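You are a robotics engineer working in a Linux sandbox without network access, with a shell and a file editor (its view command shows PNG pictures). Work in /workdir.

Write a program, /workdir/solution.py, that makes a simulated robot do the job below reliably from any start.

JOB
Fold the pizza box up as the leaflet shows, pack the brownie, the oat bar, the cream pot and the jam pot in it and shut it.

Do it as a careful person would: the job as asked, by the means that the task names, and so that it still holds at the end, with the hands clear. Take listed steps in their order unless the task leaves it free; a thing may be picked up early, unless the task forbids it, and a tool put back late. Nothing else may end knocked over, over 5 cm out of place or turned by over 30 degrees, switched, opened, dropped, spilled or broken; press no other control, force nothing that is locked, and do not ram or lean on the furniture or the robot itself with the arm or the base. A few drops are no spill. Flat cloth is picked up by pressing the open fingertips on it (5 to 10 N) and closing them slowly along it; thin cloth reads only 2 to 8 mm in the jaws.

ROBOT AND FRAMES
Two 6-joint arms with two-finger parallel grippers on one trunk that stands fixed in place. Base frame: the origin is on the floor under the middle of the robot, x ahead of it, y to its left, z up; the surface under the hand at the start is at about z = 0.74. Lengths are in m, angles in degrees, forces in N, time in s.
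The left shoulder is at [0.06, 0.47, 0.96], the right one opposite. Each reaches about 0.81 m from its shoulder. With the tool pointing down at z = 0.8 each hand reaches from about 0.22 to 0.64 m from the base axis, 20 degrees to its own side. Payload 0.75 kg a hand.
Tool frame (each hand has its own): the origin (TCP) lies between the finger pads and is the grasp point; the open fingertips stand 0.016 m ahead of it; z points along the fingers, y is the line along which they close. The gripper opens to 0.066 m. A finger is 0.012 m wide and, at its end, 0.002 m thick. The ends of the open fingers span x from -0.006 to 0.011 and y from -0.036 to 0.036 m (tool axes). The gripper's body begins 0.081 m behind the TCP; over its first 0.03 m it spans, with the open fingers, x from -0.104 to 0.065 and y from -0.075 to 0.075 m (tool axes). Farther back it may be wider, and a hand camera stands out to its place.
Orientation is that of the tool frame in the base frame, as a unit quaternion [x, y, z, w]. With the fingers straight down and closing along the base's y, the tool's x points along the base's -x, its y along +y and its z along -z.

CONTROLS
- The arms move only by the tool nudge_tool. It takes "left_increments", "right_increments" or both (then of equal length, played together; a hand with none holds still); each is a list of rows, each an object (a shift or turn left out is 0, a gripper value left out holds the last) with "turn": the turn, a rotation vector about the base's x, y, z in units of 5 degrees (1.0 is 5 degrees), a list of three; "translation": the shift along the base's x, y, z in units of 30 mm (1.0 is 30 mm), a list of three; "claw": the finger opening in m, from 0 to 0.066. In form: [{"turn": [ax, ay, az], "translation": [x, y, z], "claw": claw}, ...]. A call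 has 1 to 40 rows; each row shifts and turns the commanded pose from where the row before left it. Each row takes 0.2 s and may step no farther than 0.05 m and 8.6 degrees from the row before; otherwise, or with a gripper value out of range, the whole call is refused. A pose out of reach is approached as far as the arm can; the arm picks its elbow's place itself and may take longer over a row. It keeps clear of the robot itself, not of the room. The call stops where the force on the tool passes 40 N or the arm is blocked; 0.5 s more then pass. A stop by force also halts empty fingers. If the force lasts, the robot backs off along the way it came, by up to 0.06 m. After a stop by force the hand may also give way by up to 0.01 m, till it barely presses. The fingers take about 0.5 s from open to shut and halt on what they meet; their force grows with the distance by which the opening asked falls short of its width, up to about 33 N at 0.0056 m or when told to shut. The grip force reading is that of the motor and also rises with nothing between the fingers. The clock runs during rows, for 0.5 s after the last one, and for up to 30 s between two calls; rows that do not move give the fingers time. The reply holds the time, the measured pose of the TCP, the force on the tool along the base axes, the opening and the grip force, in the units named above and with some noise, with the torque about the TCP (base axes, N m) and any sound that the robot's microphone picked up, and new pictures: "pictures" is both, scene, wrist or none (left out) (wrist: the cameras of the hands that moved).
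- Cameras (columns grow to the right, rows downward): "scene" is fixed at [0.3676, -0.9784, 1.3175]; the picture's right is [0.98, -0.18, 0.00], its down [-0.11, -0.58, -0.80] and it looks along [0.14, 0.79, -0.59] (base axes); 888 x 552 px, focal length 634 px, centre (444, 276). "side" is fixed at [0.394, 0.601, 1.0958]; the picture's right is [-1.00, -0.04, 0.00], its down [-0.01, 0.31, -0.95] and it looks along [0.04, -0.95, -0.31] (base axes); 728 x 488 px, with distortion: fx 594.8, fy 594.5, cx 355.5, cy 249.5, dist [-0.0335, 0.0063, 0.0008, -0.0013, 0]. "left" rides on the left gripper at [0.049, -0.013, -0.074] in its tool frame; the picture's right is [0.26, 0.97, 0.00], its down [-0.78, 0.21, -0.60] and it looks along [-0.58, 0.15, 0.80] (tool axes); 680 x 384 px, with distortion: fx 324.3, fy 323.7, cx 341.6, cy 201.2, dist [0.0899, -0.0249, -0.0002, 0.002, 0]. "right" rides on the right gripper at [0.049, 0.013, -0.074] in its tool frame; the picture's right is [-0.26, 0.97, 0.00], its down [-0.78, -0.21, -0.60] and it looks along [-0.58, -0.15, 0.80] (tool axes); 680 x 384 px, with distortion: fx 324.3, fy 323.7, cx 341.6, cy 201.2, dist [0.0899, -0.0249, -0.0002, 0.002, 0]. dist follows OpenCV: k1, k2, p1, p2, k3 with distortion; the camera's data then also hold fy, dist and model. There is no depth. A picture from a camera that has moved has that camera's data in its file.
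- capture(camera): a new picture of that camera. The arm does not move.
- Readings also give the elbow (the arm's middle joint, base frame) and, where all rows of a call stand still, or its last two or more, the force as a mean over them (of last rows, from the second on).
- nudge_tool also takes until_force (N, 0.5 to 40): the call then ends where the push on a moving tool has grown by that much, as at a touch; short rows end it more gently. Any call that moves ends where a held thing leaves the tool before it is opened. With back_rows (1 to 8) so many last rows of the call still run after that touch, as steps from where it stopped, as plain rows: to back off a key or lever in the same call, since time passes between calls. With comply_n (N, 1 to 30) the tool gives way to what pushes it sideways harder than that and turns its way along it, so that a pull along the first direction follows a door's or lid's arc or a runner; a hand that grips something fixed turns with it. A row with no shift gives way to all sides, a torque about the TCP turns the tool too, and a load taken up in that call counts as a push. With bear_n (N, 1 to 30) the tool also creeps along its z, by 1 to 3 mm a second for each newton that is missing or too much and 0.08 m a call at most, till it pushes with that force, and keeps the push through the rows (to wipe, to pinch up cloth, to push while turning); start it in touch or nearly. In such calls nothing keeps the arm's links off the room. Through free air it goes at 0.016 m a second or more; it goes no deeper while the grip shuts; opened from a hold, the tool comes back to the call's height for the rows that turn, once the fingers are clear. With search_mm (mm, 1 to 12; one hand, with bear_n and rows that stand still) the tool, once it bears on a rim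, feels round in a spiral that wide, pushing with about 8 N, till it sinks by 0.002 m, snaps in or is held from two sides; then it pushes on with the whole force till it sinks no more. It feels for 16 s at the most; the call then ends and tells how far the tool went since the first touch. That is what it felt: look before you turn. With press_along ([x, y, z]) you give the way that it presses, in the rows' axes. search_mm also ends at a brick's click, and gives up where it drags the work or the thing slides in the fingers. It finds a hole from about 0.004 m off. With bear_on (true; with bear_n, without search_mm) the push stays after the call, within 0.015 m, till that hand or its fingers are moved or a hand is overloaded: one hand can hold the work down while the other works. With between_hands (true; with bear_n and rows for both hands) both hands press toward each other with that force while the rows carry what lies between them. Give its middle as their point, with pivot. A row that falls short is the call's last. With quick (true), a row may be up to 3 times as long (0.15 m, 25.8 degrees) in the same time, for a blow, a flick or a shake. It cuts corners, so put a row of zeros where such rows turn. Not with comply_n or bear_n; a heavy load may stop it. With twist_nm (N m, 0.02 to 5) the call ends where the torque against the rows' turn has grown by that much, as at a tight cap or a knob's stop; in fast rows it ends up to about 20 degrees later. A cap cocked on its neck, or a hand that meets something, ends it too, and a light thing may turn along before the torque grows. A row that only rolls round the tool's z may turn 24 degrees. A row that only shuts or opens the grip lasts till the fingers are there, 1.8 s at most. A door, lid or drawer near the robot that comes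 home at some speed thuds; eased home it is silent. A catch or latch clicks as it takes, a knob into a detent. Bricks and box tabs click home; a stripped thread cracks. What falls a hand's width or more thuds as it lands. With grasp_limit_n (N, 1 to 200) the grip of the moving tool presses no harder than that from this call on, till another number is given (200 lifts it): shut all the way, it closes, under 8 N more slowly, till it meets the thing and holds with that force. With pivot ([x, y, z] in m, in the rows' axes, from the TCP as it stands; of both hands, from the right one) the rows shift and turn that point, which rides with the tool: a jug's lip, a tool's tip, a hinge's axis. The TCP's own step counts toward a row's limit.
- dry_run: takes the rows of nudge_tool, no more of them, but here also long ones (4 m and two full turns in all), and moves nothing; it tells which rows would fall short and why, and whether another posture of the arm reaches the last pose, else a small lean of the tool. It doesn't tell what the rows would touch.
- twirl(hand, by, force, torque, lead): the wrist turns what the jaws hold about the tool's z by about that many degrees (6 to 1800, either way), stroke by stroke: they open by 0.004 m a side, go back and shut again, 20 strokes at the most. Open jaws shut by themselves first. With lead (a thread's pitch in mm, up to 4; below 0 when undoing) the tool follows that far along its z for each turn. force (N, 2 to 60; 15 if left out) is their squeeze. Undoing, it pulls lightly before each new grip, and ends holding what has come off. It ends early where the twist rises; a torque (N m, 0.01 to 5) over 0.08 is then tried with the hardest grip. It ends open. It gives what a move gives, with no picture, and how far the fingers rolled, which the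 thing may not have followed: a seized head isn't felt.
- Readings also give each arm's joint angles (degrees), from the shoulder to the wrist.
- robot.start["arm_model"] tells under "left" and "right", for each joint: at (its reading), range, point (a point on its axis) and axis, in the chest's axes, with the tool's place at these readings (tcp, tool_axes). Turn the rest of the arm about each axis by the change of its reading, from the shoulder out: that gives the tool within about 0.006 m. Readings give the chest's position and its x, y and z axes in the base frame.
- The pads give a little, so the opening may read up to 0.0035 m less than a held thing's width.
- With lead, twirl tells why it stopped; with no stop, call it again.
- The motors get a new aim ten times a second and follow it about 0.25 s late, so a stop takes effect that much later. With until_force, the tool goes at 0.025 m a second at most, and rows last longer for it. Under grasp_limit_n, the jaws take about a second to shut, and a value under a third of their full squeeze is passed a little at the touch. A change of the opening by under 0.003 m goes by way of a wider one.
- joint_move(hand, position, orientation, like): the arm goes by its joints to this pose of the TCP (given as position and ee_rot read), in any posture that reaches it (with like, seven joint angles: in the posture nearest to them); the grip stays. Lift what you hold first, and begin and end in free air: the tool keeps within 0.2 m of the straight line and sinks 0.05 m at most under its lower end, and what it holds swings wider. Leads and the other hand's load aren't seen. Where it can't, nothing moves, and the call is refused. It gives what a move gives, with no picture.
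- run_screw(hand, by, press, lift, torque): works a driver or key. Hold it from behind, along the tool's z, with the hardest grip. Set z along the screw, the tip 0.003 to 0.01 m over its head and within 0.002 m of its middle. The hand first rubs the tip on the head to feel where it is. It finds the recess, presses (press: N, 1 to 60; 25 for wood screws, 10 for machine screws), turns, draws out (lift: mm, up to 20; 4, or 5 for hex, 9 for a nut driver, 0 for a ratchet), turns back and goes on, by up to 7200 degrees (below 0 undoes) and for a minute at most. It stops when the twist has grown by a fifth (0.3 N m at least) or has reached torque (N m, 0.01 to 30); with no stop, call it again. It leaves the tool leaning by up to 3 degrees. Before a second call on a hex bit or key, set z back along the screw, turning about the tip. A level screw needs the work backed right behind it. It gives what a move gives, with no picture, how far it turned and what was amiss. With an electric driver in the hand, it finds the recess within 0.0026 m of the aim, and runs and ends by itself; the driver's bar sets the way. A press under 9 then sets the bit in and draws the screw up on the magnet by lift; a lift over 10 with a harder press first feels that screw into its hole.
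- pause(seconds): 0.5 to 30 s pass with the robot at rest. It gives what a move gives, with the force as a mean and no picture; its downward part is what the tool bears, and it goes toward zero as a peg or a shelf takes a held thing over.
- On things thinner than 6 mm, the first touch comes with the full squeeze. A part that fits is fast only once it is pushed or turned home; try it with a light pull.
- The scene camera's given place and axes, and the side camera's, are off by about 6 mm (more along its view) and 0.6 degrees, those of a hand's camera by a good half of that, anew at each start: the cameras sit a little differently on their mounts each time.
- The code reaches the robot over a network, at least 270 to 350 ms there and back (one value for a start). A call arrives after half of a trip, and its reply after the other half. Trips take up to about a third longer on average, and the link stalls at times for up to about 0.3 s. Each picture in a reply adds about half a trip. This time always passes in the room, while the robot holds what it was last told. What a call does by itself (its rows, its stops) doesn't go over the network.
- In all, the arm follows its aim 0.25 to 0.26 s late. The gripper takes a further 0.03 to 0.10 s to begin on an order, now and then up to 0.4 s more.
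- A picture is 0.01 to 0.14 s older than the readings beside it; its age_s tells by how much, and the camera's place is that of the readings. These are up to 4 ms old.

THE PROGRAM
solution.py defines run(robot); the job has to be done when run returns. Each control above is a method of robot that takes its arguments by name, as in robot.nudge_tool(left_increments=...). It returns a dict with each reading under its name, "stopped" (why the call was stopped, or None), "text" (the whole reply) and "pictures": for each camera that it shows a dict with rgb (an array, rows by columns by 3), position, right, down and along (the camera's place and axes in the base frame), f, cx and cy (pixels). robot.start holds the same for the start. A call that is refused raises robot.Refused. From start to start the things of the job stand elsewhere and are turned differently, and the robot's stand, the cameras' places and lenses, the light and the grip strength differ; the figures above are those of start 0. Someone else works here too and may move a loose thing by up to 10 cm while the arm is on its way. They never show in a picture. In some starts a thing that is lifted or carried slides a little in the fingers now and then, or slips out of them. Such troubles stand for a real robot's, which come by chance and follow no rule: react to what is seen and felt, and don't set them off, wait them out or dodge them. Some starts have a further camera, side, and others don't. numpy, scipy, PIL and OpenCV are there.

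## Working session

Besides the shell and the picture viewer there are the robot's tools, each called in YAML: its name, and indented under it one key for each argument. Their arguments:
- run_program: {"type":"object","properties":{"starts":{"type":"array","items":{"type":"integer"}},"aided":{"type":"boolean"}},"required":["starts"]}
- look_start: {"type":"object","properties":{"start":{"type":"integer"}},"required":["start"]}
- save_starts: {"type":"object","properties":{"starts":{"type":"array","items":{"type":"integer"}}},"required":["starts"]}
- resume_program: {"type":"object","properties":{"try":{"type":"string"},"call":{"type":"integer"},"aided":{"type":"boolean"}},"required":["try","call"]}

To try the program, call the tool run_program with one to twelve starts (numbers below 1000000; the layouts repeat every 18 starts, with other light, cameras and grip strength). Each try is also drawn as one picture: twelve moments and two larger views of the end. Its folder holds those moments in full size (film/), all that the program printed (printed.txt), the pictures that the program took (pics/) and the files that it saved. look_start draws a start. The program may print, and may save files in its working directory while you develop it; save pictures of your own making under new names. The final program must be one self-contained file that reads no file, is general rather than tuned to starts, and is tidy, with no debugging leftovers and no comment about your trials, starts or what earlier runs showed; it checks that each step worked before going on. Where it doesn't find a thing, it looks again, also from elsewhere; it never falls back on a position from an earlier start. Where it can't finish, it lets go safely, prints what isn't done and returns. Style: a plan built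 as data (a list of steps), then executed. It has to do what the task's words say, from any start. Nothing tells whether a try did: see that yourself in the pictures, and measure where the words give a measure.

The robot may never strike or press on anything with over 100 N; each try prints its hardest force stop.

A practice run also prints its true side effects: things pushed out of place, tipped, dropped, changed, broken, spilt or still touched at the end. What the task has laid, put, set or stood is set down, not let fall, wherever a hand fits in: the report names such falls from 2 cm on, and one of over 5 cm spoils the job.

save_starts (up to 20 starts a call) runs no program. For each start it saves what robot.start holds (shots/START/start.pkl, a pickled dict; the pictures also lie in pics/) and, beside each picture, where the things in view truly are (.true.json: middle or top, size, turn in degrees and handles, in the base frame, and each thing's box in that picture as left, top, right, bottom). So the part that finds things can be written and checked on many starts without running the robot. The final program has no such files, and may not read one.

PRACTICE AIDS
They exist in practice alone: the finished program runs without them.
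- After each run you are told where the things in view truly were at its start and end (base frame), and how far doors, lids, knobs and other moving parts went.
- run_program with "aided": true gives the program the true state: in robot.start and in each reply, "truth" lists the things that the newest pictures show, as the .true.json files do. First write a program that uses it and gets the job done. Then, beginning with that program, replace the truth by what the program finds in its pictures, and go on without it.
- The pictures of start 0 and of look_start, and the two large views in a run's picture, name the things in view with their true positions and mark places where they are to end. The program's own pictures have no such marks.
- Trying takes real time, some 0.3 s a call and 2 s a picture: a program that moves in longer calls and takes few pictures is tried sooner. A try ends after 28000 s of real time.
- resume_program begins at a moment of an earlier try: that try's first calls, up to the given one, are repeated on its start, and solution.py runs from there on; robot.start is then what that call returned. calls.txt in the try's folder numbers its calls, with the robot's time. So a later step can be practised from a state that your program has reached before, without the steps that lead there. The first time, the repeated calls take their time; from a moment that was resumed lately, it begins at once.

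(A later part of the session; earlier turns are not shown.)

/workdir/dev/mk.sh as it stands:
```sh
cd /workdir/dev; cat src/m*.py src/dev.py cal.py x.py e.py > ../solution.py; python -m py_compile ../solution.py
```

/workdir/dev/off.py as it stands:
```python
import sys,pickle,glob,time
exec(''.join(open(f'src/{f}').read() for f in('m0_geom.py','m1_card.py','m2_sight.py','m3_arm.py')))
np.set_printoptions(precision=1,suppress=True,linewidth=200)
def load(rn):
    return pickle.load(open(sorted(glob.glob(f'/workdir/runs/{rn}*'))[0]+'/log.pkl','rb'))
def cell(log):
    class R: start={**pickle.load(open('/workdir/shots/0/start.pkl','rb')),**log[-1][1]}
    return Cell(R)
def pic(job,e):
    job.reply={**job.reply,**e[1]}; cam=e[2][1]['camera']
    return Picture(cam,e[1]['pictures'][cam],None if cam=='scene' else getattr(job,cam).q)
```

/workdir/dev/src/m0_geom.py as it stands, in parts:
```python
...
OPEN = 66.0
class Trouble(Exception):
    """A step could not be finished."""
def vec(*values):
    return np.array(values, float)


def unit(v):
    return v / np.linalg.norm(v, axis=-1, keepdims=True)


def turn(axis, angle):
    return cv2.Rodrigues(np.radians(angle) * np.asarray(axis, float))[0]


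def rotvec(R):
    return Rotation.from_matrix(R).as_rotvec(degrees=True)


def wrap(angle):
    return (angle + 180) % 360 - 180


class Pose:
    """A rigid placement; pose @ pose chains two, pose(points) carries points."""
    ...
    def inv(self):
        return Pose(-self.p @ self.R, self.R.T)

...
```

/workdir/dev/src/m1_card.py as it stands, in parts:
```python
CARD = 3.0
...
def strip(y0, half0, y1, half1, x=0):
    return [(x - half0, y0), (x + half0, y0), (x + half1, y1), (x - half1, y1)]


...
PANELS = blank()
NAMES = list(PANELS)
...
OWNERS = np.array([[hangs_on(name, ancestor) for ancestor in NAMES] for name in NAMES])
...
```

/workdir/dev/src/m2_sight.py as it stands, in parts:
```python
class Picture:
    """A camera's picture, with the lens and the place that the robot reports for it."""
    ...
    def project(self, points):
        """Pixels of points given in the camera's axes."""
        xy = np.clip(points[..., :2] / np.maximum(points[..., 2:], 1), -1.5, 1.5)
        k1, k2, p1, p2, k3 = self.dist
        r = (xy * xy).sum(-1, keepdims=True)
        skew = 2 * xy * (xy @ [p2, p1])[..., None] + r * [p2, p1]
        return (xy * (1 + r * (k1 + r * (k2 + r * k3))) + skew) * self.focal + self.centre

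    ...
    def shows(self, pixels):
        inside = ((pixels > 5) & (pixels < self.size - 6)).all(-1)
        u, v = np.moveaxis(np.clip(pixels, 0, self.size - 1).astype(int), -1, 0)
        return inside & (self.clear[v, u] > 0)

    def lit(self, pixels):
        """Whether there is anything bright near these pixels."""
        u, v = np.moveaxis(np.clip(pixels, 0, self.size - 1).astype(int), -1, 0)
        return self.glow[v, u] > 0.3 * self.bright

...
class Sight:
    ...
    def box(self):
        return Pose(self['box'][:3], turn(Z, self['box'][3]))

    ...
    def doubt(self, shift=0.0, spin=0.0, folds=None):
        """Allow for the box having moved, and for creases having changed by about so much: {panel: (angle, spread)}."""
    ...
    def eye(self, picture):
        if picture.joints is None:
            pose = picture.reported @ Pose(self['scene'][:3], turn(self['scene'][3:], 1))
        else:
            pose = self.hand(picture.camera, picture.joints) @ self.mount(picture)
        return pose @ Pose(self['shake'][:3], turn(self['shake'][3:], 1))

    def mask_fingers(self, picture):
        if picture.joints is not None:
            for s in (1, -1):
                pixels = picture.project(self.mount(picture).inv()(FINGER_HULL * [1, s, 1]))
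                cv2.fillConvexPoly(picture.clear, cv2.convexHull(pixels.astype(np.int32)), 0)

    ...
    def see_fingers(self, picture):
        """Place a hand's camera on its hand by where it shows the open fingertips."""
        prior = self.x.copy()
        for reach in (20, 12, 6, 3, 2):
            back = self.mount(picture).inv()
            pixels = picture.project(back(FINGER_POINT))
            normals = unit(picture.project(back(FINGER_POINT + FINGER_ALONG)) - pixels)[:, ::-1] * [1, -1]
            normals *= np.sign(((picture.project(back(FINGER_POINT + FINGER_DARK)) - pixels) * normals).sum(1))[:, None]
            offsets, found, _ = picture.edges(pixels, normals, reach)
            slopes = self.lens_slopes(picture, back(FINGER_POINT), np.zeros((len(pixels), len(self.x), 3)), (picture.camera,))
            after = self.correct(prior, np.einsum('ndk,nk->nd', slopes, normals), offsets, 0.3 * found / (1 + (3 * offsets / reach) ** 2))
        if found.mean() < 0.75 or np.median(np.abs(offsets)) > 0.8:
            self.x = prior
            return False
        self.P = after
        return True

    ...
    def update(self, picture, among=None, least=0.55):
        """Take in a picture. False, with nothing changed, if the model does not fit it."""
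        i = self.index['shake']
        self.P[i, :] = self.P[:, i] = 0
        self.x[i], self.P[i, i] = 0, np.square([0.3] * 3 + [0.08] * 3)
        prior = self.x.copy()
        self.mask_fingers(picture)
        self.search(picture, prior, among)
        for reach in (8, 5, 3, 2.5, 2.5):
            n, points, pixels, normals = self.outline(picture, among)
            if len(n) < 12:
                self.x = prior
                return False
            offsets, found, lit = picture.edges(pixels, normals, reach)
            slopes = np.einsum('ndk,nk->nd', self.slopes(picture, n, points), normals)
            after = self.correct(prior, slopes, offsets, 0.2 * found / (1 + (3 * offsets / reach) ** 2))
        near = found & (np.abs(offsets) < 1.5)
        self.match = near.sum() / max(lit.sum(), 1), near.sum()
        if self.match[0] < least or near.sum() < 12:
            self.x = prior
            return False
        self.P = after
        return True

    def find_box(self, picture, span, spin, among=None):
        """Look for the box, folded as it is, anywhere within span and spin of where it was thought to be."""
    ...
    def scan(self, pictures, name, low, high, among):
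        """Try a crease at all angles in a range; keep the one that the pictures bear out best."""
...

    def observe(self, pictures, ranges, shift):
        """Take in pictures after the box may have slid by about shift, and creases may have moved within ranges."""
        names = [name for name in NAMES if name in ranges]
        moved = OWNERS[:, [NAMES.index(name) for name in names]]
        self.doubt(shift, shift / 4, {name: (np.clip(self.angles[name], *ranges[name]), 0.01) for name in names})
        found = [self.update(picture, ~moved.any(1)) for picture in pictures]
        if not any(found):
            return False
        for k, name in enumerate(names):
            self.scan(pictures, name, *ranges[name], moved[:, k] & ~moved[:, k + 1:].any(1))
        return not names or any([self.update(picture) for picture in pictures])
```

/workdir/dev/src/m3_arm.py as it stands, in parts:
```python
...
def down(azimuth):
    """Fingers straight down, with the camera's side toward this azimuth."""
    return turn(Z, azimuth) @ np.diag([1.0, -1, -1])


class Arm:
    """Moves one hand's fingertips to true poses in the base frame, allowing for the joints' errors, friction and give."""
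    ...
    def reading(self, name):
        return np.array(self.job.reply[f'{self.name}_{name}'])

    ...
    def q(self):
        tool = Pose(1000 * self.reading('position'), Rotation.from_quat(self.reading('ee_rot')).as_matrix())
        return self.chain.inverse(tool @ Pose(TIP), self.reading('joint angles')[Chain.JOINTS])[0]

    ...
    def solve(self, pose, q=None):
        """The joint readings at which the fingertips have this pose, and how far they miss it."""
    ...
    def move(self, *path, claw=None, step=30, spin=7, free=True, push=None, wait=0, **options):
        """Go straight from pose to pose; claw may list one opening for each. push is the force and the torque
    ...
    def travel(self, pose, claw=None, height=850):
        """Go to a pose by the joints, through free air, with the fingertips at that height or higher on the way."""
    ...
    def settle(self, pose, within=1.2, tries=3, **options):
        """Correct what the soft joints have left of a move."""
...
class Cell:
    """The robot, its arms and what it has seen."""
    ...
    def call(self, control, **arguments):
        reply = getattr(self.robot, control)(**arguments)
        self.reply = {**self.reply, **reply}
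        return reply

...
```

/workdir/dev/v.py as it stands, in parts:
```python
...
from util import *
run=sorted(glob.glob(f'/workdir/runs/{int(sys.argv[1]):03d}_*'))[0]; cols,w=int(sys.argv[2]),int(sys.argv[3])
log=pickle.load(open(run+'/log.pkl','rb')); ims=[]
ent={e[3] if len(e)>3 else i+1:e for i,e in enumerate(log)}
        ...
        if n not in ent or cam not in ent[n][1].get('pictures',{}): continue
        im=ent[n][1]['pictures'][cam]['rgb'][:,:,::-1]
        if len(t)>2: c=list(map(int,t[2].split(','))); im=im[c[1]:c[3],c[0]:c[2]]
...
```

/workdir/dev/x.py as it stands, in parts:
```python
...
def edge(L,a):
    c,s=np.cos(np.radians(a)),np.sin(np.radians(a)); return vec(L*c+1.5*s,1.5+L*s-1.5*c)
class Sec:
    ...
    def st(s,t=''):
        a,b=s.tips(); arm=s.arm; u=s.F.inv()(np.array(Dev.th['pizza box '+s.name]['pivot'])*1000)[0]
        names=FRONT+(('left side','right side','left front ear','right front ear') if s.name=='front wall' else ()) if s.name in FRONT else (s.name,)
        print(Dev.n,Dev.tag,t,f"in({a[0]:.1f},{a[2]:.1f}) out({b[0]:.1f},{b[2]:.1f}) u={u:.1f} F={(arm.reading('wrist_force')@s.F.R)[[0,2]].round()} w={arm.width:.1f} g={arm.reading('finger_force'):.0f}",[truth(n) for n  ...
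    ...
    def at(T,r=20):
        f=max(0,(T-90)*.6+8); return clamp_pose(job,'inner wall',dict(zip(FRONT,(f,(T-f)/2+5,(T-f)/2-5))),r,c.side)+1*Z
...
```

```bash
cd /workdir/dev; cp x.py x_old2.py; cat > src/m4_job.py <<'E'
class Job(Cell):
    """The robot at work on the box."""

    def look(self, ranges=None, shift=6):
        """See where the box lies, and how the creases named stand within their ranges."""
        sight, ranges = self.sight, ranges or {}
        for attempt in range(3):
            scene = self.picture('scene')
            pictures = [scene, self.picture('right')]
            if sight.observe(pictures, ranges, shift):
                return
            if sight.find_box(scene, 130, 36, ~sight.moved(ranges).any(1)) and sight.observe(pictures, ranges, 3):
                return
            self.right.travel(sight.box @ Pose([40, 120 * attempt, 230], down(0)), claw=OPEN)
        raise Trouble('the box cannot be made out')

    def hover(self, place, claw=OPEN):
        """Bring the right hand to a pose that goes with the box, and look; again if the box has been moved meanwhile."""
        for _ in range(3):
            pose = place()
            if np.linalg.norm(self.right.goal.p - pose.p) < 25 and np.linalg.norm(rotvec(self.right.goal.R @ pose.R.T)) < 8:
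                return
            self.right.travel(pose, claw=claw)
            self.look(shift=2)
        raise Trouble('the box does not stay in its place')


def table_edge(sight, picture):
    """How far ahead the table's near edge lies: where its wood begins, to the right of the robot's middle."""
    xs, ys = np.meshgrid(np.arange(120, 420, 4), np.arange(-600, 100, 10))
    pixels = picture.project(sight.eye(picture).inv()(np.dstack([xs, ys, np.full(xs.shape, sight.box.p[2])])))
    u, v = np.moveaxis(np.clip(pixels, 0, picture.size - 1).astype(int), -1, 0)
    red, _, blue = np.moveaxis(cv2.blur(picture.rgb, (3, 3))[v, u].astype(float), -1, 0)
    wood = picture.shows(pixels) & (red > 1.45 * blue + 10) & (red > 0.3 * picture.bright)
    share = wood.mean(0)
    return xs[0, np.argmax(share > 0.35 * share.max())]


def survey(job):
    """Find the blank, and learn the right arm's errors from pictures of it taken in several postures."""
    sight, arm = job.sight, job.right
    job.left.travel(Pose([300, 330, 1000], down(180)))
    for spot in ([330, -420, 1020], [300, -150, 1050], [350, -600, 1000]):
        arm.travel(Pose(spot, down(180)))
        scene = job.picture('scene')
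        if sight.find_box(scene, 190, 54):
            break
    else:
        raise Trouble('the blank is not to be seen')
    job.edge = table_edge(sight, scene)
    for target, azimuth, lean, distance in [((0, 40), 0, (0, 0), 280), ((0, -80), 70, (0, 20), 200), ((0, 200), -70, (20, 0), 210), ((0, 130), 20, (0, -35), 200)]:
        R = sight.box.R @ turn([*lean, 0], 1) @ down(azimuth)
        pose = Pose(sight.box([*target, 0]) - R @ (distance * vec(-0.58, -0.15, 0.8) + vec(46, 13, -90)), R)
        while arm.solve(pose)[1] > 1 or arm.solve(pose)[0][2] < 40:
            pose += 20 * unit((arm.chain.points[0] - pose.p) * [1, 1, 0])
        arm.travel(pose)
        picture = job.picture('right')
        sight.see_fingers(picture)
        if not sight.update(picture):
            job.look(shift=20)


E
cat > src/m5_fold.py <<'E'
FRONT = 'front wall', 'wall top', 'inner wall'
# For each flap: its length from the crease, where along the crease the hand takes it, and how far the hand may lean.
FLAPS = {'right side': (43.3, 0, 42), 'left side': (43.3, 0, 42), 'wall top': (47.7, 0, 42), 'front wall': (44.6, 0, 42),
         'right lid wing': (35.8, 236, 39), 'left lid wing': (35.8, -236, 39), 'lid flap': (33.4, 0, 39)}


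def wrench(force, lever, torque=0):
    return np.r_[force, np.cross(lever, force) + torque]


def in_steps(openings):
    """These openings, ending at the last one, with no change of under 3 mm."""
    steps = [openings[-1]]
    for opening in openings[-2::-1]:
        steps.append(opening if opening - steps[-1] > 3.2 else steps[-1])
    return steps[::-1]


class Section:
    """A cut across a crease, for the right hand to work in: u runs outward from the crease, v up from the table.
    The inner fingertip is the pin that holds the card down; the hand's lean is toward it."""

    def __init__(self, job, name):
        self.job, self.arm, self.name = job, job.right, name
        self.length, self.along, self.most = FLAPS[name]
        self.side = min((1, -1), key=self.strain)

    def strain(self, side):
        self.side = side
        return max(abs(q[5]) + 100 * miss for q, miss in (self.arm.solve(self.pose((-10, 4), lean, 50)) for lean in (0, self.most)))

    @property
    def frame(self):
        panel = PANELS[self.name]
        R = np.array([panel.out, np.cross(Z, panel.out), Z]).T
        return self.job.sight.box @ Pose(panel.crease * [1, 1, 0] + self.along * R[:, 1], R)

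    def pose(self, pin, lean, opening):
        R = turn(-Y, lean)
        return self.frame @ Pose(vec(pin[0], 0, pin[1]) + R[:, 0] * opening / 2, R @ down(90 * self.side))

    def astride(self, angle, radius):
        """The pose with the fingers either side of the flap, reaching to that radius."""
        R = turn(-Y, angle - 90)
        return self.frame @ Pose(2.5 * Z + R[:, 2] * radius, R @ down(90 * self.side))

    def push(self, pose, at, press, inward=0, moment=0):
        frame = self.frame
        return wrench(frame.R @ vec(-inward, 0, -press), frame([at[0], 0, at[1]]) - pose.p, -moment * frame.R[:, 1])

    def tips(self):
        """Where the inner and the outer fingertip are."""
        now = self.frame.inv() @ self.arm.pose
        half = now.R[:, 1] * np.sign(now.R[0, 1]) * self.arm.width / 2
        return (now.p - half)[::2], (now.p + half)[::2]

    def outer_face(self, angle, radius):
        c, s = np.cos(np.radians(angle)), np.sin(np.radians(angle))
        return np.multiply.outer(radius, [c, s]) + CARD / 2 * vec(s, 1 - c)

    def opening(self, angle, inside, lean):
        """The opening at which the outer finger touches the flap."""
        c, s = np.cos(np.radians(lean)), np.sin(np.radians(lean))
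        points = self.outer_face(angle, np.linspace(0, self.length, 60)) - [-inside, CARD]
        depth = points @ [-s, c]
        return (points @ [c, s] - 0.087 * depth)[depth >= min(0, depth.max())].max()

    def descend(self, pose):
        self.arm.move(pose + 13 * Z, step=15)
        self.arm.settle(pose + 6 * Z, tries=2)
        self.arm.move(pose + 0.5 * Z, step=4, free=False)

    def bear(self, pin, lean, opening, press, inward=0, at=None, **options):
        pose = self.pose(pin, lean, opening)
        return self.arm.move(pose, push=self.push(pose, at or pin, press, inward), free=False, **options)


def prise(cut, inside):
    """Get the outer fingertip below the edge of a flap that lies flat: lift the edge a little by friction, let go,
    and use the gap that the crease leaves. Returns the pin's place and the lean with both fingertips down."""
    arm, pin = cut.arm, (-inside, CARD)
    cut.descend(cut.pose((-inside, 5), -4.3, OPEN))
    cut.bear((-inside, 5), -4.3, OPEN, 16, at=(OPEN - inside, 0), wait=2)
    table = cut.tips()[1][1]
    cut.bear(pin, -0.7, OPEN, 22, wait=1)
    card = cut.tips()[0][1]
    pin, opening = (-inside, card), inside + cut.length - 2.5
    level = -np.degrees((card - table) / opening)
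    cut.bear(pin, level, OPEN, 24, wait=2)
    cut.bear(pin, level, opening, 24, claw=opening - 14, wait=5, grasp_limit_n=8)
    opening = arm.width
    wide = min(OPEN, opening + 4)
    cut.bear(pin, level + 3.2 * cut.length / opening, opening, 24)
    cut.bear(pin, level + 3.2 * cut.length / opening, wide, 24, claw=wide, wait=2)
    cut.bear(pin, level, wide, 24, wait=1)
    return pin, level, opening


def bite(cut, inside, start, end):
    """Fold a flap from one angle to another with one hand: the pin holds the card, the outer finger takes
    the flap's edge, and the hand leans and shuts so as to follow it."""
    job, arm = cut.job, cut.arm
    most = min(cut.most, np.degrees(np.arcsin(min(1, 23 / inside))))
    press, inward = (24, 4) if start < 25 else (20, 3)
    if start < 3.5 and cut.name != 'front wall':
        pin, level, opening = prise(cut, inside)
    else:
        pin, level, opening = (-inside, 3.4), -2 if start < 12 else -0.5, cut.opening(start, inside, 0) - 1
        cut.descend(cut.pose(pin, level, OPEN))
        cut.bear(pin, level, OPEN, press, wait=2)
    if start < 25:
        cut.bear(pin, level, opening, press, inward, claw=opening - 13, wait=4, grasp_limit_n=13)
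        if start < 12 and cut.name != 'front wall':
            inside = arm.width + 2 - cut.length
    angles = np.linspace(start, end, int((end - start) / 5) + 2)[1:]
    leans = np.minimum(most, level + 0.96 * cut.length / (cut.length + min(inside, 18)) * (angles - start))
    openings = np.array([cut.opening(angle, inside, lean) - 1 for angle, lean in zip(angles, leans)])
    claws = np.array(in_steps([arm.claw, *np.minimum(arm.claw, openings - np.interp(angles, [85, 110], [7, 1.5]))])[1:])
    for part, grip in ((leans <= 24, 13), ((leans > 24) & (leans < most), 11), (leans >= most, 12)):
        if part.any():
            path, lean = [cut.pose(pin, *stage) for stage in zip(leans[part], openings[part])], leans[part][-1]
            reply = arm.move(*path, claw=claws[part], push=cut.push(path[-1], pin, press, inward, 100 + 3 * lean), free=False, grasp_limit_n=grip, wait=2 * part[-1])
            if reply['stopped']:
                break
    else:
        job.call('pause', seconds=8 if end > 100 else 2)
    wide = min(OPEN, max(arm.width + 12, cut.opening(0.62 * (end - 13.5), inside, lean) + 8))
    openings = np.linspace(arm.width, wide, max(2, int((wide - arm.width) / 5)) + 1)[1:]
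    arm.move(arm.goal, claw=openings[0], push=cut.push(arm.goal, pin, 8), free=False, wait=2, grasp_limit_n=200)
    arm.move(*[cut.pose(pin, lean, opening) for opening in openings], cut.pose(pin, lean, wide) + 3 * Z, claw=[*openings, wide], free=False)
    arm.move(arm.goal + 45 * turn(-cut.frame.R[:, 1], lean / 2) @ Z, cut.pose((-25, 85), 0, OPEN), claw=[wide, OPEN])


def fold(job, name, least, most):
    """Fold a flap, over to most at the farthest, till it stays at least so far up by itself."""
    cut = Section(job, name)
    for _ in range(7):
        job.hover(lambda: cut.pose((-25, 85), 0, OPEN))
        start = max(0, job.sight.angles[name])
        if start >= least:
            return
        u, v = cut.outer_face(start, cut.length)
        inside = 4 if name == 'front wall' and start < 12 else min(22 if start < 12 else 46, 60.5 - u + 0.087 * v)
        bite(cut, inside, start, min(most, start + 64 if start < 12 else 130 if inside < 30 else 180))
        ranges = {name: (-2, 110)}
        if 'side' in name:
            ranges.update({ear: (-30, 6) for ear in NAMES if PANELS[ear].parent == name})
        if name in FRONT:
            ranges.update({crease: job.sight.angles[crease] + vec(-20, 10) for crease in FRONT[FRONT.index(name) + 1:]})
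        job.look(ranges, 10)
    raise Trouble(f'the {name} does not stay up')


def swing_ear(job, name, start, end):
    """Turn an ear about its upright crease: the pin stands where the ear is to go, and the outer finger brings it there."""
    sight, arm = job.sight, job.right
    inward, back = -X * (1 if 'right' in name else -1), Y * (1 if 'front' in name else -1)
    hinge = -86.5 * inward - 88 * back
    top = hinge - 40 * np.cos(np.radians(sight.angles[PANELS[name].parent])) * inward

    def way(angle):
        return np.sin(np.radians(angle)) * inward - np.cos(np.radians(angle)) * back

    pin = hinge + 36 * way(end + 3) + 4 * Z
    grips = []
    for angle in np.linspace(start, end, 15):
        face = way(angle - 90)
        touch = top + (hinge - top) * max(0, (angle - 70) / 67) + (30 + 6 * max(0, angle) / end) * way(angle) + 1.5 * face + 4 * Z
        touch = touch + face * 12 * abs(np.cross(unit(touch - pin), face)[2]) * min(1, (end - angle) / 30)
        span = np.linalg.norm(touch - pin)
        grips.append((unit(touch - pin), np.clip(span - 3.5 * min(1, span / 20), 3, OPEN)))
    ways, claws = [grip[0] for grip in grips], np.array(in_steps([grip[1] for grip in grips]))
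    first = unit(ways[0] + 0.25 * (claws[0] > 50) * way(start - 90))

    def pose(line, opening, side):
        R = turn(np.cross(line, Z), 4)
        return sight.box @ Pose(pin + R @ line * opening / 2, R @ down(np.degrees(np.arctan2(line[1], line[0])) + 90 * side))

    def press(at):
        return wrench(-12 * Z, sight.box(pin) - at.p)

    side = min((1, -1), key=lambda s: max(abs(q[5]) + 100 * miss for q, miss in (arm.solve(pose(ways[i], claws[i], s)) for i in (0, 7, 14))))
    job.hover(lambda: pose(first, OPEN, side) + 75 * Z)
    landing = pose(first, OPEN, side)
    arm.move(landing + 60 * Z, landing + 13 * Z, step=15)
    arm.settle(landing + 6 * Z, tries=2)
    arm.move(landing + 0.5 * Z, step=4, free=False)
    arm.move(landing, wait=2, push=press(landing), free=False)
    path = [pose(line, opening, side) for line, opening in zip(ways, claws)]
    if not arm.move(*path, claw=claws, push=press(path[-1]), free=False, wait=1, spin=5)['stopped']:
        job.call('pause', seconds=6 if end > 100 else 1)
        arm.move(*path[13:5:-1], claw=claws[13:5:-1], push=press(path[6]), free=False, wait=1)
    arm.move(arm.goal + 3 * Z, push=np.zeros(6), free=False)
    arm.move(arm.goal + 65 * Z, arm.goal + 75 * Z, claw=[arm.claw, OPEN], step=15)


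def fold_ear(job, name, least, most):
    wall = PANELS[name].parent
    for _ in range(5):
        start = job.sight.angles[name]
        if start >= least:
            return
        swing_ear(job, name, start, 78 if start < 10 else most)
        job.look({wall: job.sight.angles[wall] + vec(-14, 6), name: (-30, 110)})
    raise Trouble(f'the {name} does not stay in')


def shove(job, x, y, yaw):
    """Slide the box by its right side to where the next creases are in good reach; x counts from the table's edge."""
    sight, arm = job.sight, job.right
    target = Pose([max(job.edge + x, 400), y, sight.box.p[2]], turn(Z, yaw))
    for _ in range(3):
        if np.linalg.norm(target.p[:2] - sight.box.p[:2]) < 22 and abs(wrap(sight['box'][3] - yaw)) < 6:
            return
        cut = Section(job, 'right side')
        job.hover(lambda: cut.astride(90, 95))
        hold = cut.astride(sight.angles['right side'], 25)
        arm.move(hold + 40 * Z, hold, claw=30, step=10)
        arm.settle(hold)
        arm.move(arm.goal, claw=0, wait=3, free=False)
        arm.move(target @ sight.box.inv() @ hold, step=8, spin=3, free=False, wait=2)
        arm.move(arm.goal, claw=30, wait=3, free=False)
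        sight.x[sight.index['box'][[0, 1, 3]]] = *target.p[:2], yaw
        arm.move(arm.goal + 40 * Z, cut.astride(90, 95), claw=[30, OPEN])
        job.look({'right side': sight.angles['right side'] + vec(-8, 8)}, 12)
    raise Trouble('the box does not slide along')


E
git rm -q --cached x 2>/dev/null; mv src/m4_fold.py old_m4.py
python - <<'E'
s=open('src/m2_sight.py').read()
a=s.index("    def observe(self")
s=s[:a]+'''    @staticmethod
    def moved(ranges):
        """For each panel, which of these creases move it."""
        return OWNERS[:, [name in ranges for name in NAMES]]

    def observe(self, pictures, ranges, shift):
        """Take in pictures after the box may have slid by about shift, and creases may have moved within ranges.
        False if one of them shows enough of the box's place and does not fit."""
        names, moved = [name for name in NAMES if name in ranges], self.moved(ranges)
        self.doubt(shift, shift / 4, {name: (np.clip(self.angles[name], *ranges[name]), 0.01) for name in names})
        found = [(self.update(picture, ~moved.any(1)), self.shown > 60) for picture in pictures]
        if not any(fits for fits, _ in found) or found[0] == (False, True):
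            return False
        for k, name in enumerate(names):
            self.scan(pictures, name, *ranges[name], moved[:, k] & ~moved[:, k + 1:].any(1))
        return not names or any([self.update(picture) for picture in pictures])


'''
s=s.replace('''        prior = self.x.copy()
        self.mask_fingers(picture)''','''        prior, self.shown = self.x.copy(), 0
        self.mask_fingers(picture)''')
s=s.replace('''        self.match = near.sum() / max(lit.sum(), 1), near.sum()
        if self.match[0] < least or near.sum() < 12:''','''        self.shown = lit.sum()
        self.match = near.sum() / max(lit.sum(), 1), near.sum()
        if near.sum() < max(12, least * self.shown):''')
open('src/m2_sight.py','w').write(s)
E
cat > src/dev.py <<'E'


import pickle, time, os, traceback
np.set_printoptions(precision=1, suppress=True, linewidth=220)
SH={'right side':'RS','left side':'LS','right front ear':'RFE','left front ear':'LFE','right back ear':'RBE','left back ear':'LBE','front wall':'FW','wall top':'WT','inner wall':'IW','back wall':'BW','right lid wing':'RW','left lid wing':'LW','lid flap':'LF'}
class Dev:
    log=[]; n=0; states={}; th={}; new={}; job=None; tag=''; loud=False; cut=None; show=()
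def _call(self, control, **kw):
    rep=Dev.call0(self,control,**kw); Dev.n+=1; Dev.job=self
    keep={k:v for k,v in rep.items() if k!='pictures'}
    if rep.get('pictures'): keep['pictures']={c:{**d,'rgb':cv2.imencode('.jpg',np.asarray(d['rgb']),[1,96,cv2.IMWRITE_JPEG_SAMPLING_FACTOR,cv2.IMWRITE_JPEG_SAMPLING_FACTOR_444])[1]} for c,d in rep['pictures'].items()}
    Dev.log.append((Dev.tag,keep,(control,kw,(self.sight.x.copy(),self.sight.P.copy()) if rep.get('pictures') else None),Dev.n))
    Dev.new={t['name']:t for t in rep.get('truth',[])} if rep.get('pictures') else {}; Dev.th.update(Dev.new)
    return rep
Dev.call0=Cell.call; Cell.call=_call
def truth(name): return Dev.th.get('pizza box '+name,{}).get('now',np.nan)
def _send(self,rows,free,**kw):
    loud=Dev.loud and not free
    if loud: kw.setdefault('pictures','wrist')
    goal=self.goal; rep=Dev.send0(self,rows,free,**kw)
    extra=' | '.join(l for l in rep['text'].split('\n') if not l.startswith(('left','right','clock','chest','stopped','stops so','picture','truth')) and l.strip())[:150]
    if loud or rep["stopped"] or 'sound' in rep['text']:
        if Dev.cut and self.name=='right':
            a,b=Dev.cut.tips(); where=f"in{a} out{b} F={(self.reading('wrist_force')@Dev.cut.frame.R)[::2].round()}"
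        else:
            B=self.job.sight.box; now=self.pose; where=f"p={B.inv()(now.p)} d={(now.p-goal.p)@B.R} dr={rotvec(now.R@goal.R.T)@B.R} F={(self.reading('wrist_force')@B.R).round()}"
        print(Dev.n,Dev.tag,self.name[0],where,f"w={self.width:.1f} g={self.reading('finger_force'):.0f}",(rep['stopped'] or '')[:80],extra,(' '.join(f'{SH.get(n,n)}={truth(n)}' for n in Dev.show) if Dev.show else tstr()) if rep.get('pictures') else '')
    return rep
Dev.send0=Arm.send; Arm.send=_send
def _sec(self,job,name):
    Dev.sec0(self,job,name); Dev.cut=self
Dev.sec0=Section.__init__; Section.__init__=_sec
def _look(self,ranges=None,shift=6):
    t=time.process_time(); n=Dev.n; Dev.look0(self,ranges,shift); S=self.sight
    b=Dev.th.get('pizza box'); err=f"box={S['box'][[0,1,3]].round()}"+(f" e={S['box'][:2]-np.array(b['centre'][:2])*1000}" if b else '')
    bad=' '.join(f'{SH.get(k,k)}={S.angles[k]:.0f}/{truth(k):.0f}' for k in NAMES if k in (ranges or {}) or abs(S.angles[k]-truth(k))>4)
    if ranges or Dev.n>n+2 or bad: print('  see',Dev.n,Dev.tag,'RETRY'*(Dev.n>n+2),bad,err,'t=%.0f'%self.reply['clock'])
    mark(self,None)
Dev.look0=Job.look; Job.look=_look
def tstr():
    out=' '.join(f"{SH.get(n[10:],n[10:])}={t['now']:.0f}" for n,t in sorted(Dev.th.items()) if 'now' in t and abs(t['now'])>.5)
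    if 'pizza box' in Dev.th:
        b=Dev.th['pizza box']; out+=f" box={np.array(b['centre'])*1000} {b['yaw']} tilt={b['tilt']}"
    return out
def tag(t): Dev.tag=t
def snap(job,cam='scene'): return job.picture(cam)
def mark(job,name=''):
    S=job.sight
    Dev.states[Dev.n]=dict(x=S.x.copy(),P=S.P.copy(),reply={k:v for k,v in job.reply.items() if k!='pictures'},th=dict(Dev.th),
        extra={k:v for k,v in vars(job).items() if k not in('robot','reply','sight','left','right') and not callable(v)},
        arms={a.name:dict(slack=a.slack,claw=a.claw,q_goal=a.q_goal,load=a.load,goal=(a.goal.p,a.goal.R),aim=(a.aim.p,a.aim.R)) for a in(job.left,job.right)})
    if name is not None: print('MARK',Dev.n,name,'t=%.0f'%job.reply['clock'])
def restore(robot,run,n):
    import glob
    d=[f for f in sorted(glob.glob(f'/workdir/runs/{run}*/states.pkl'))][0]; Dev.states=pickle.load(open(d,'rb')); st=Dev.states[n]; Dev.states={k:v for k,v in Dev.states.items() if k<=n}
    class R:
        start={**st['reply'],**robot.start}
        def __getattr__(s,k): return getattr(robot,k)
    job=Job(R()); job.sight.x,job.sight.P=st['x'],st['P']; Dev.n=n; Dev.th=st['th']; vars(job).update(st['extra'])
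    for a in(job.left,job.right):
        v=dict(st['arms'][a.name]); v['goal']=Pose(*v['goal']); v['aim']=Pose(*v['aim']); vars(a).update(v)
    return job
def steps(job,plan):
    for f,*args in plan:
        tag(' '.join([f.__name__[:5]]+[SH.get(a,a) for a in args[:1] if isinstance(a,str)])); Dev.cut=None; f(job,*args); mark(job,Dev.tag)
def run(robot):
    try: main(robot)
    except Trouble as e: print('TROUBLE',Dev.n,Dev.tag,e)
    finally:
        print('END',tstr())
        Dev.log.append(('start',dict(robot.start),None,-1))
        pickle.dump(Dev.log,open('log.pkl','wb')); pickle.dump(Dev.states,open('states.pkl','wb'))


E
echo > x.py; echo > cal.py
cat > e.py <<'E'
A=(shove,105,-275,170)
def main(robot):
    job=Job(robot)
    steps(job,[(survey,),(fold,'right side',85,156),A,(fold,'left side',85,156),
      (fold_ear,'right front ear',66,130),(fold_ear,'left front ear',66,130),(fold_ear,'left back ear',70,137),(fold_ear,'right back ear',70,137),A,
      (fold,'wall top',68,135),(fold,'front wall',48,92)])
E
python - <<'E'
s=open('v.py').read()
s=s.replace("im=ent[n][1]['pictures'][cam]['rgb'][:,:,::-1]","im=ent[n][1]['pictures'][cam]['rgb']; im=(im if im.ndim==3 else cv2.imdecode(im,1))[:,:,::-1]")
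s=s.replace("""run=sorted(glob.glob(f'/workdir/runs/{int(sys.argv[1]):03d}_*'))[0]""","""r=sys.argv[1].split('_'); run=sorted(glob.glob(f'/workdir/runs/{int(r[0]):03d}_*'+(f'start{r[1]}' if r[1:] else '')))[0]""")
open('v.py','w').write(s)
s=open('off.py').read()
s=s.replace("return Picture(cam,e[1]['pictures'][cam],","d=e[1]['pictures'][cam]; d={**d,'rgb':d['rgb'] if d['rgb'].ndim==3 else cv2.imdecode(d['rgb'],1)}\n    return Picture(cam,d,")
s=s.replace("'m3_arm.py')","'m3_arm.py','m4_job.py','m5_fold.py')")
open('off.py','w').write(s)
E
sh mk.sh; cat > t7.py <<'E'
exec(open('off.py').read())
for s in range(18):
    class R: start=pickle.load(open(f'/workdir/shots/{s}/start.pkl','rb'))
    job=Job(R); p=Picture('scene',R.start['pictures']['scene']); t=time.time(); ok=job.sight.find_box(p,190,54); print(s,ok,job.sight['box'],table_edge(job.sight,p),'%.1f'%(time.time()-t),end=' | ')
E
python t7.py; cat src/m3_arm.py | grep -n "def travel" 
```

```text
0 True [ 469.3 -251.8  740.1  169.3] 332 1.8 | 1 True [ 470.9 -287.1  739.7  176.4] 272 1.6 | 2 True [ 482.4 -317.5  739.7  145.4] 256 1.6 | 3 True [ 448.9 -163.7  740.2  196.2] 276 1.5 | 4 True [ 397.3 -186.3  739.6  204.8] 224 1.4 | 5 True [ 425.1 -169.3  739.7  150.2] 280 1.3 | 6 True [ 432.8 -303.3  740.3  167.8] 268 1.2 | 7 True [ 510.  -217.2  739.3  177.5] 276 1.4 | 8 True [ 390.4 -223.4  739.9  184.5] 208 1.5 | 9 True [ 332.6 -190.9  740.2  211.3] 220 1.4 | 10 True [ 482.9 -292.1  739.6  198.9] 332 1.4 | 11 True [ 428.6 -223.9  739.8  147.6] 264 1.4 | 12 True [ 478.2 -214.3  739.9  180.7] 224 1.4 | 13 True [ 428.9 -157.   740.   191.5] 216 1.4 | 14 True [ 358.3 -238.4  740.1  201.4] 216 1.5 | 15 True [ 368.5 -210.7  740.1  177.9] 228 1.5 | 16 True [ 452.4 -224.4  739.8  175.5] 268 1.5 | 17 True [ 420.9 -290.4  739.6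  171.6] 272 1.5 | 93:    def travel(self, pose, claw=None, height=850):
```

run_program:
  starts: [0,3]
  aided: true

```text
start 0: the program ran to its end; ended at 477 s after 244 calls; force stops 3, the hardest at 50 N; side effects: none; picture: runs/049_start0/film.png
truly, at the start (base frame, m): pizza box middle [0.462, -0.25, 0.741], turned 169.0 degrees; brownie middle [0.557, 0.09, 0.757], turned -98.0 degrees; pizza box inside top [0.462, -0.252, 0.743], turned 169.0 degrees; oat bar middle [0.535, 0.0, 0.755], turned -15.0 degrees; cream pot middle [0.449, 0.113, 0.755], turned -102.0 degrees; jam pot middle [0.431, 0.025, 0.755], turned -102.0 degrees; pizza box right side middle [0.356, -0.23, 0.741], turned to 0.0 degrees (shut 90.0, open 0.0); pizza box right front ear middle [0.378, -0.116, 0.741], turned to -0.0 degrees (shut 90.0, open 0.0); pizza box front wall middle [0.484, -0.139, 0.741], turned to -0.0 degrees (shut 90.0, open 0.0); pizza box wall top middle [0.488, -0.114, 0.741], turned to 0.0 degrees (shut 90.0, open 0.0); pizza box right back ear middle [0.335, -0.34, 0.741], turned to 0.0 degrees (shut 90.0, open 0.0); pizza box back wall middle [0.441, -0.361, 0.741], turned to -0.0 degrees (shut 90.0, open 0.0); pizza box inner wall middle [0.493, -0.09, 0.741], turned to 0.0 degrees (shut 90.0, open 0.0); snack tray middle [0.494, 0.057, 0.742], turned -102.0 degrees; pizza box left side middle [0.569, -0.27, 0.741], turned to 0.0 degrees (shut 90.0, open 0.0); pizza box left front ear middle [0.59, -0.157, 0.741], turned to -0.0 degrees (shut 90.0, open 0.0)
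truly, at the end (base frame, m): pizza box middle [0.014, -0.36, 0.044], turned -75.0 degrees; brownie middle [0.557, 0.09, 0.757], turned -98.0 degrees; oat bar middle [0.535, 0.0, 0.755], turned -15.0 degrees; cream pot middle [0.449, 0.113, 0.755], turned -102.0 degrees; jam pot middle [0.431, 0.025, 0.755], turned -102.0 degrees; blue tea towel middle [0.45, 0.394, 0.767], its own corners [[0.509, 0.474, 0.75], [0.459, 0.427, 0.745], [0.368, 0.312, 0.746], [0.485, 0.405, 0.773]], 19% lying open; green napkin middle [0.585, 0.416, 0.76], its own corners [[0.601, 0.476, 0.745], [0.628, 0.393, 0.745], [0.565, 0.309, 0.751], [0.487, 0.45, 0.768]], 31% lying open; laundry tray middle [0.585, 0.42, 0.762], turned -90.0 degrees; snack tray middle [0.494, 0.057, 0.742], turned -102.0 degrees
truly, parts that move: pizza box right side turns from 90 (shut) to 0 (open) degrees: 0 at the start, 0 to 152 on the way, 90.5 at the end; pizza box right front ear turns from 90 (shut) to 0 (open) degrees: -0 at the start, -49.9 to 130.9 on the way, 75.9 at the end; pizza box front wall turns from 90 (shut) to 0 (open) degrees: -0 at the start, -0.3 to 0.9 on the way, -0.3 at the end; pizza box wall top turns from 90 (shut) to 0 (open) degrees: 0 at the start, -0.1 to 0.3 on the way, 0.3 at the end; pizza box right back ear turns from 90 (shut) to 0 (open) degrees: 0 at the start, -49.9 to 97.5 on the way, 96.9 at the end; pizza box back wall turns from 90 (shut) to 0 (open) degrees: -0 at the start, -0.2 to 0.3 on the way, 0.1 at the end; pizza box inner wall turns from 90 (shut) to 0 (open) degrees: 0 at the start, -0.1 to 0.1 on the way, 0.1 at the end; pizza box left side turns from 90 (shut) to 0 (open) degrees: 0 at the start, 0 to 146.4 on the way, 79.1 at the end
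topped in row 2 (right hand): the force on the tool passed its limit at 43 N (t  
  see 61 fold RS  RS=90/90 RFE=-24/-23 RBE=-24/-23 box=[ 473. -252.  169.] e=[0.3 0. ] t=125
MARK 61 fold RS t=125
  see 70 shove  RS=89/90 box=[ 437. -275.  170.] e=[ 0.1 -0.5] t=141
MARK 70 shove t=141
  see 94 fold LS  LS=8/10 LFE=1/0 LBE=1/0 box=[ 427. -275.  170.] e=[ 0.3 -0.4] t=178
  see 108 fold LS  LS=27/27 LFE=0/0 LBE=-1/0 box=[ 410. -275.  170.] e=[ 0.7 -0.4] t=202
117 fold LS r in[-25.3   5.2] out[ 3.8 32.7] F=[-4.  6.] w=40.0 g=0 stopped in row 1 (right hand): the force on the tool passed its limit at 40 N (t  
  see 121 fold LS  LS=39/39 LFE=0/0 LBE=-0/0 box=[ 388. -273.  170.] e=[ 0.4 -0.7] t=233
  see 135 fold LS  LS=75/76 LFE=-1/-1 LBE=-1/-1 box=[ 385. -273.  170.] e=[ 0.4 -0.4] t=265
  see 148 fold LS  LS=86/87 LFE=7/-10 LBE=-11/-10 box=[ 376. -274.  170.] e=[ 0.2 -0.3] t=295
MARK 148 fold LS t=295
  see 151 fold_ RFE  LFE=7/-10 box=[ 377. -273.  170.] e=[0.8 0.6] t=299
156 fold_ RFE r p=[ 53.9 -92.5   3.8] d=[ 2.4  2.5 -0.3] dr=[ 1.   0.2 -0.3] F=[1. 4. 3.] w=4.4 g=2 stopped in row 17 (right hand): the held thing left the tool; the commanded pose  
  see 160 fold_ RFE  RS=83/84 RFE=39/39 LFE=7/-10 box=[ 384. -282.  171.] e=[ 0.7 -0.3] t=315
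  see 171 fold_ RFE  RS=84/84 RFE=78/77 LFE=7/-10 box=[ 379. -285.  172.] e=[-0.3 -1.2] t=340
MARK 171 fold_ RFE t=340
  see 174 fold_ LFE  LFE=7/-10 box=[ 380. -284.  172.] e=[ 0.9 -0.4] t=347
  see 185 fold_ LFE  LS=86/87 LFE=36/36 box=[ 369. -291.  170.] e=[0.  0.2] t=367
193 fold_ LFE r p=[-54.9 -65.8   3.8] d=[ 4.4 -1.1 -0.3] dr=[-0.2 -1.6 -1.5] F=[-2. -1.  5.] w=3.0 g=3 stopped in row 18 (right hand): the held thing left the tool; the commanded pose  
  see 197 fold_ LFE  LS=69/70 LFE=69/69 box=[ 375. -300.  171.] e=[-0.1 -0.4] t=390
MARK 197 fold_ LFE t=390
  see 211 fold_ LBE  LS=86/87 LBE=108/28 box=[ 349. -290.  177.] e=[-0.3 -0.5] t=416
MARK 211 fold_ LBE t=416
  see 214 fold_ RBE  LBE=108/28 box=[ 349. -290.  177.] e=[-0.4  0.4] t=422
  see 225 fold_ RBE  RS=89/90 RBE=11/11 LBE=108/27 box=[ 357. -271.  186.] e=[-0.7  0. ] t=443
  see 228 fold_ RBE  LBE=108/27 box=[ 357. -271.  186.] e=[-0.5 -0.5] t=447
233 fold_ RBE r p=[68.9 65.   0.2] d=[ 6.7  3.6 -3.9] dr=[-0.3 -2.6 -0.1] F=[1. 0. 1.] w=3.7 g=5 stopped in row 25 (right hand): the held thing left the tool; the commanded pose  
TROUBLE 244 fold_ RBE the box cannot be made out
END LBE=27 LFE=69 LS=87 RBE=11 RFE=76 RS=90 box=[  14. -360.   44.] -75.0 tilt=179

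start 3: the program ran to its end; ended at 332 s after 171 calls; force stops 2, the hardest at 47 N; side effects: snack box on the floor; picture: runs/049_start3/film.png
truly, at the start (base frame, m): pizza box middle [0.446, -0.155, 0.741], turned -164.0 degrees; brownie middle [0.643, 0.189, 0.757], turned -143.0 degrees; pizza box inside top [0.447, -0.156, 0.743], turned -164.0 degrees; oat bar middle [0.564, 0.14, 0.755], turned -60.0 degrees; cream pot middle [0.582, 0.281, 0.755], turned -147.0 degrees; jam pot middle [0.507, 0.231, 0.755], turned -147.0 degrees; pizza box right side middle [0.342, -0.185, 0.741], turned to 0.0 degrees (shut 90.0, open 0.0); pizza box front wall middle [0.415, -0.046, 0.741], turned to -0.0 degrees (shut 90.0, open 0.0); pizza box right front ear middle [0.31, -0.074, 0.741], turned to -0.0 degrees (shut 90.0, open 0.0); pizza box wall top middle [0.408, -0.022, 0.741], turned to 0.0 degrees (shut 90.0, open 0.0); pizza box back wall middle [0.478, -0.264, 0.741], turned to -0.0 degrees (shut 90.0, open 0.0); pizza box right back ear middle [0.374, -0.293, 0.741], turned to 0.0 degrees (shut 90.0, open 0.0); pizza box inner wall middle [0.401, 0.001, 0.741], turned to 0.0 degrees (shut 90.0, open 0.0); pizza box left side middle [0.55, -0.125, 0.741], turned to 0.0 degrees (shut 90.0, open 0.0); pizza box left front ear middle [0.518, -0.014, 0.741], turned to -0.0 degrees (shut 90.0, open 0.0); pizza box left back ear middle [0.581, -0.233, 0.741], turned to 0.0 degrees (shut 90.0, open 0.0)
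truly, at the end (base frame, m): pizza box middle [-0.085, -0.355, 0.002], turned -114.0 degrees; brownie middle [0.643, 0.189, 0.757], turned -143.0 degrees; oat bar middle [0.564, 0.14, 0.755], turned -60.0 degrees; cream pot middle [0.582, 0.281, 0.755], turned -147.0 degrees; jam pot middle [0.507, 0.231, 0.755], turned -147.0 degrees; blue tea towel middle [0.4, 0.494, 0.767], its own corners [[0.459, 0.574, 0.75], [0.409, 0.527, 0.745], [0.318, 0.412, 0.746], [0.435, 0.505, 0.773]], 19% lying open; green napkin middle [0.535, 0.516, 0.76], its own corners [[0.551, 0.576, 0.745], [0.578, 0.493, 0.745], [0.515, 0.409, 0.751], [0.437, 0.55, 0.768]], 31% lying open; laundry tray middle [0.535, 0.52, 0.762], turned -90.0 degrees; snack tray middle [0.575, 0.21, 0.742], turned -147.0 degrees
truly, parts that move: pizza box right side turns from 90 (shut) to 0 (open) degrees: 0 at the start, 0 to 155.5 on the way, 54.6 at the end; pizza box front wall turns from 90 (shut) to 0 (open) degrees: -0 at the start, -0 to 5.3 on the way, 0.4 at the end; pizza box right front ear turns from 90 (shut) to 0 (open) degrees: -0 at the start, -61.9 to -0 on the way, -45 at the end; pizza box wall top turns from 90 (shut) to 0 (open) degrees: 0 at the start, -0.1 to 1.1 on the way, 1.1 at the end; pizza box back wall turns from 90 (shut) to 0 (open) degrees: -0 at the start, -2.9 to 0.2 on the way, -2.9 at the end; pizza box right back ear turns from 90 (shut) to 0 (open) degrees: 0 at the start, -61.8 to 0.1 on the way, -32 at the end; pizza box inner wall turns from 90 (shut) to 0 (open) degrees: 0 at the start, 0 to 0.2 on the way, 0.2 at the end; pizza box left side turns from 90 (shut) to 0 (open) degrees: 0 at the start, 0 to 146.4 on the way, 81.1 at the end
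MARK 11 surve t=25
31 fold RS r in[-12.8   5.1] out[25.8 41.1] F=[-8.  5.] w=52.8 g=0 stopped in row 2 (right hand): the force on the tool passed its limit at 47 N (t  
  see 35 fold RS  RS=31/31 RFE=0/0 RBE=-1/0 box=[ 450. -160.  196.] e=[ 1.8 -7.2] t=62
  see 49 fold RS  RS=76/77 RFE=0/-0 RBE=-0/-0 box=[ 456. -157.  196.] e=[ 1.2 -7.4] t=94
  see 62 fold RS  RS=91/92 RFE=2/-32 RBE=-32/-32 box=[ 458. -157.  197.] e=[ 2.3 -7.1] t=124
MARK 62 fold RS t=124
  see 71 shove  RS=90/91 RFE=1/-32 box=[ 401. -272.  170.] e=[ 0.5 -7.2] t=140
MARK 71 shove t=140
  see 74 fold LS  RFE=1/-32 box=[ 402. -271.  170.] e=[ 0.6 -6.4] t=145
  see 94 fold LS  RFE=1/-32 LS=23/24 LFE=0/0 LBE=-0/0 box=[ 389. -273.  170.] e=[ 0.7 -6.9] t=178
104 fold LS r in[-22.1   5.2] out[ 6.5 32.5] F=[-0. -1.] w=39.6 g=1 stopped in row 2 (right hand): the force on the tool passed its limit at 40 N (t  
  see 108 fold LS  RFE=1/-32 LS=35/36 LFE=0/0 LBE=-1/0 box=[ 366. -271.  170.] e=[ 0.4 -6.2] t=210
115 fold LS r in[-26.5   4.3] out[ 1.8 27.8] F=[-3.  4.] w=36.8 g=1 stopped in row 5 (right hand): the held thing left the tool; the commanded pose   
  see 120 fold LS  RFE=1/-32 LS=39/40 LFE=0/0 LBE=-0/0 box=[ 338. -272.  171.] e=[ 0.3 -6.2] t=231
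  see 123 fold LS  RFE=1/-32 box=[ 338. -272.  170.] e=[ 0.2 -6.3] t=234
  see 137 fold LS  RFE=1/-32 LS=70/71 LFE=0/-0 LBE=-1/-0 box=[ 331. -274.  170.] e=[ 0.1 -7. ] t=266
  see 151 fold LS  RFE=1/-32 LS=86/87 LFE=6/-10 LBE=-11/-10 box=[ 323. -274.  170.] e=[ 0.7 -5.9] t=298
MARK 151 fold LS t=298
  see 154 fold_ RFE  RFE=1/-32 LFE=6/-10 box=[ 324. -275.  170.] e=[ 1.5 -6.5] t=302
160 fold_ RFE r p=[  86.7 -108.2    1.4] d=[ 35.5 -13.1  -2.7] dr=[ 0.9 -0.4 33.9] F=[ 8. -0.  6.] w=21.6 g=24 stopped in row 13 (right hand): the arm was blocked (hand on something outside);  
TROUBLE 171 fold_ RFE the box cannot be made out
END LBE=-10 LFE=-10 LS=87 RBE=-32 RFE=-32 RS=90 box=[ -85. -355.    2.] -114.0 tilt=0
```

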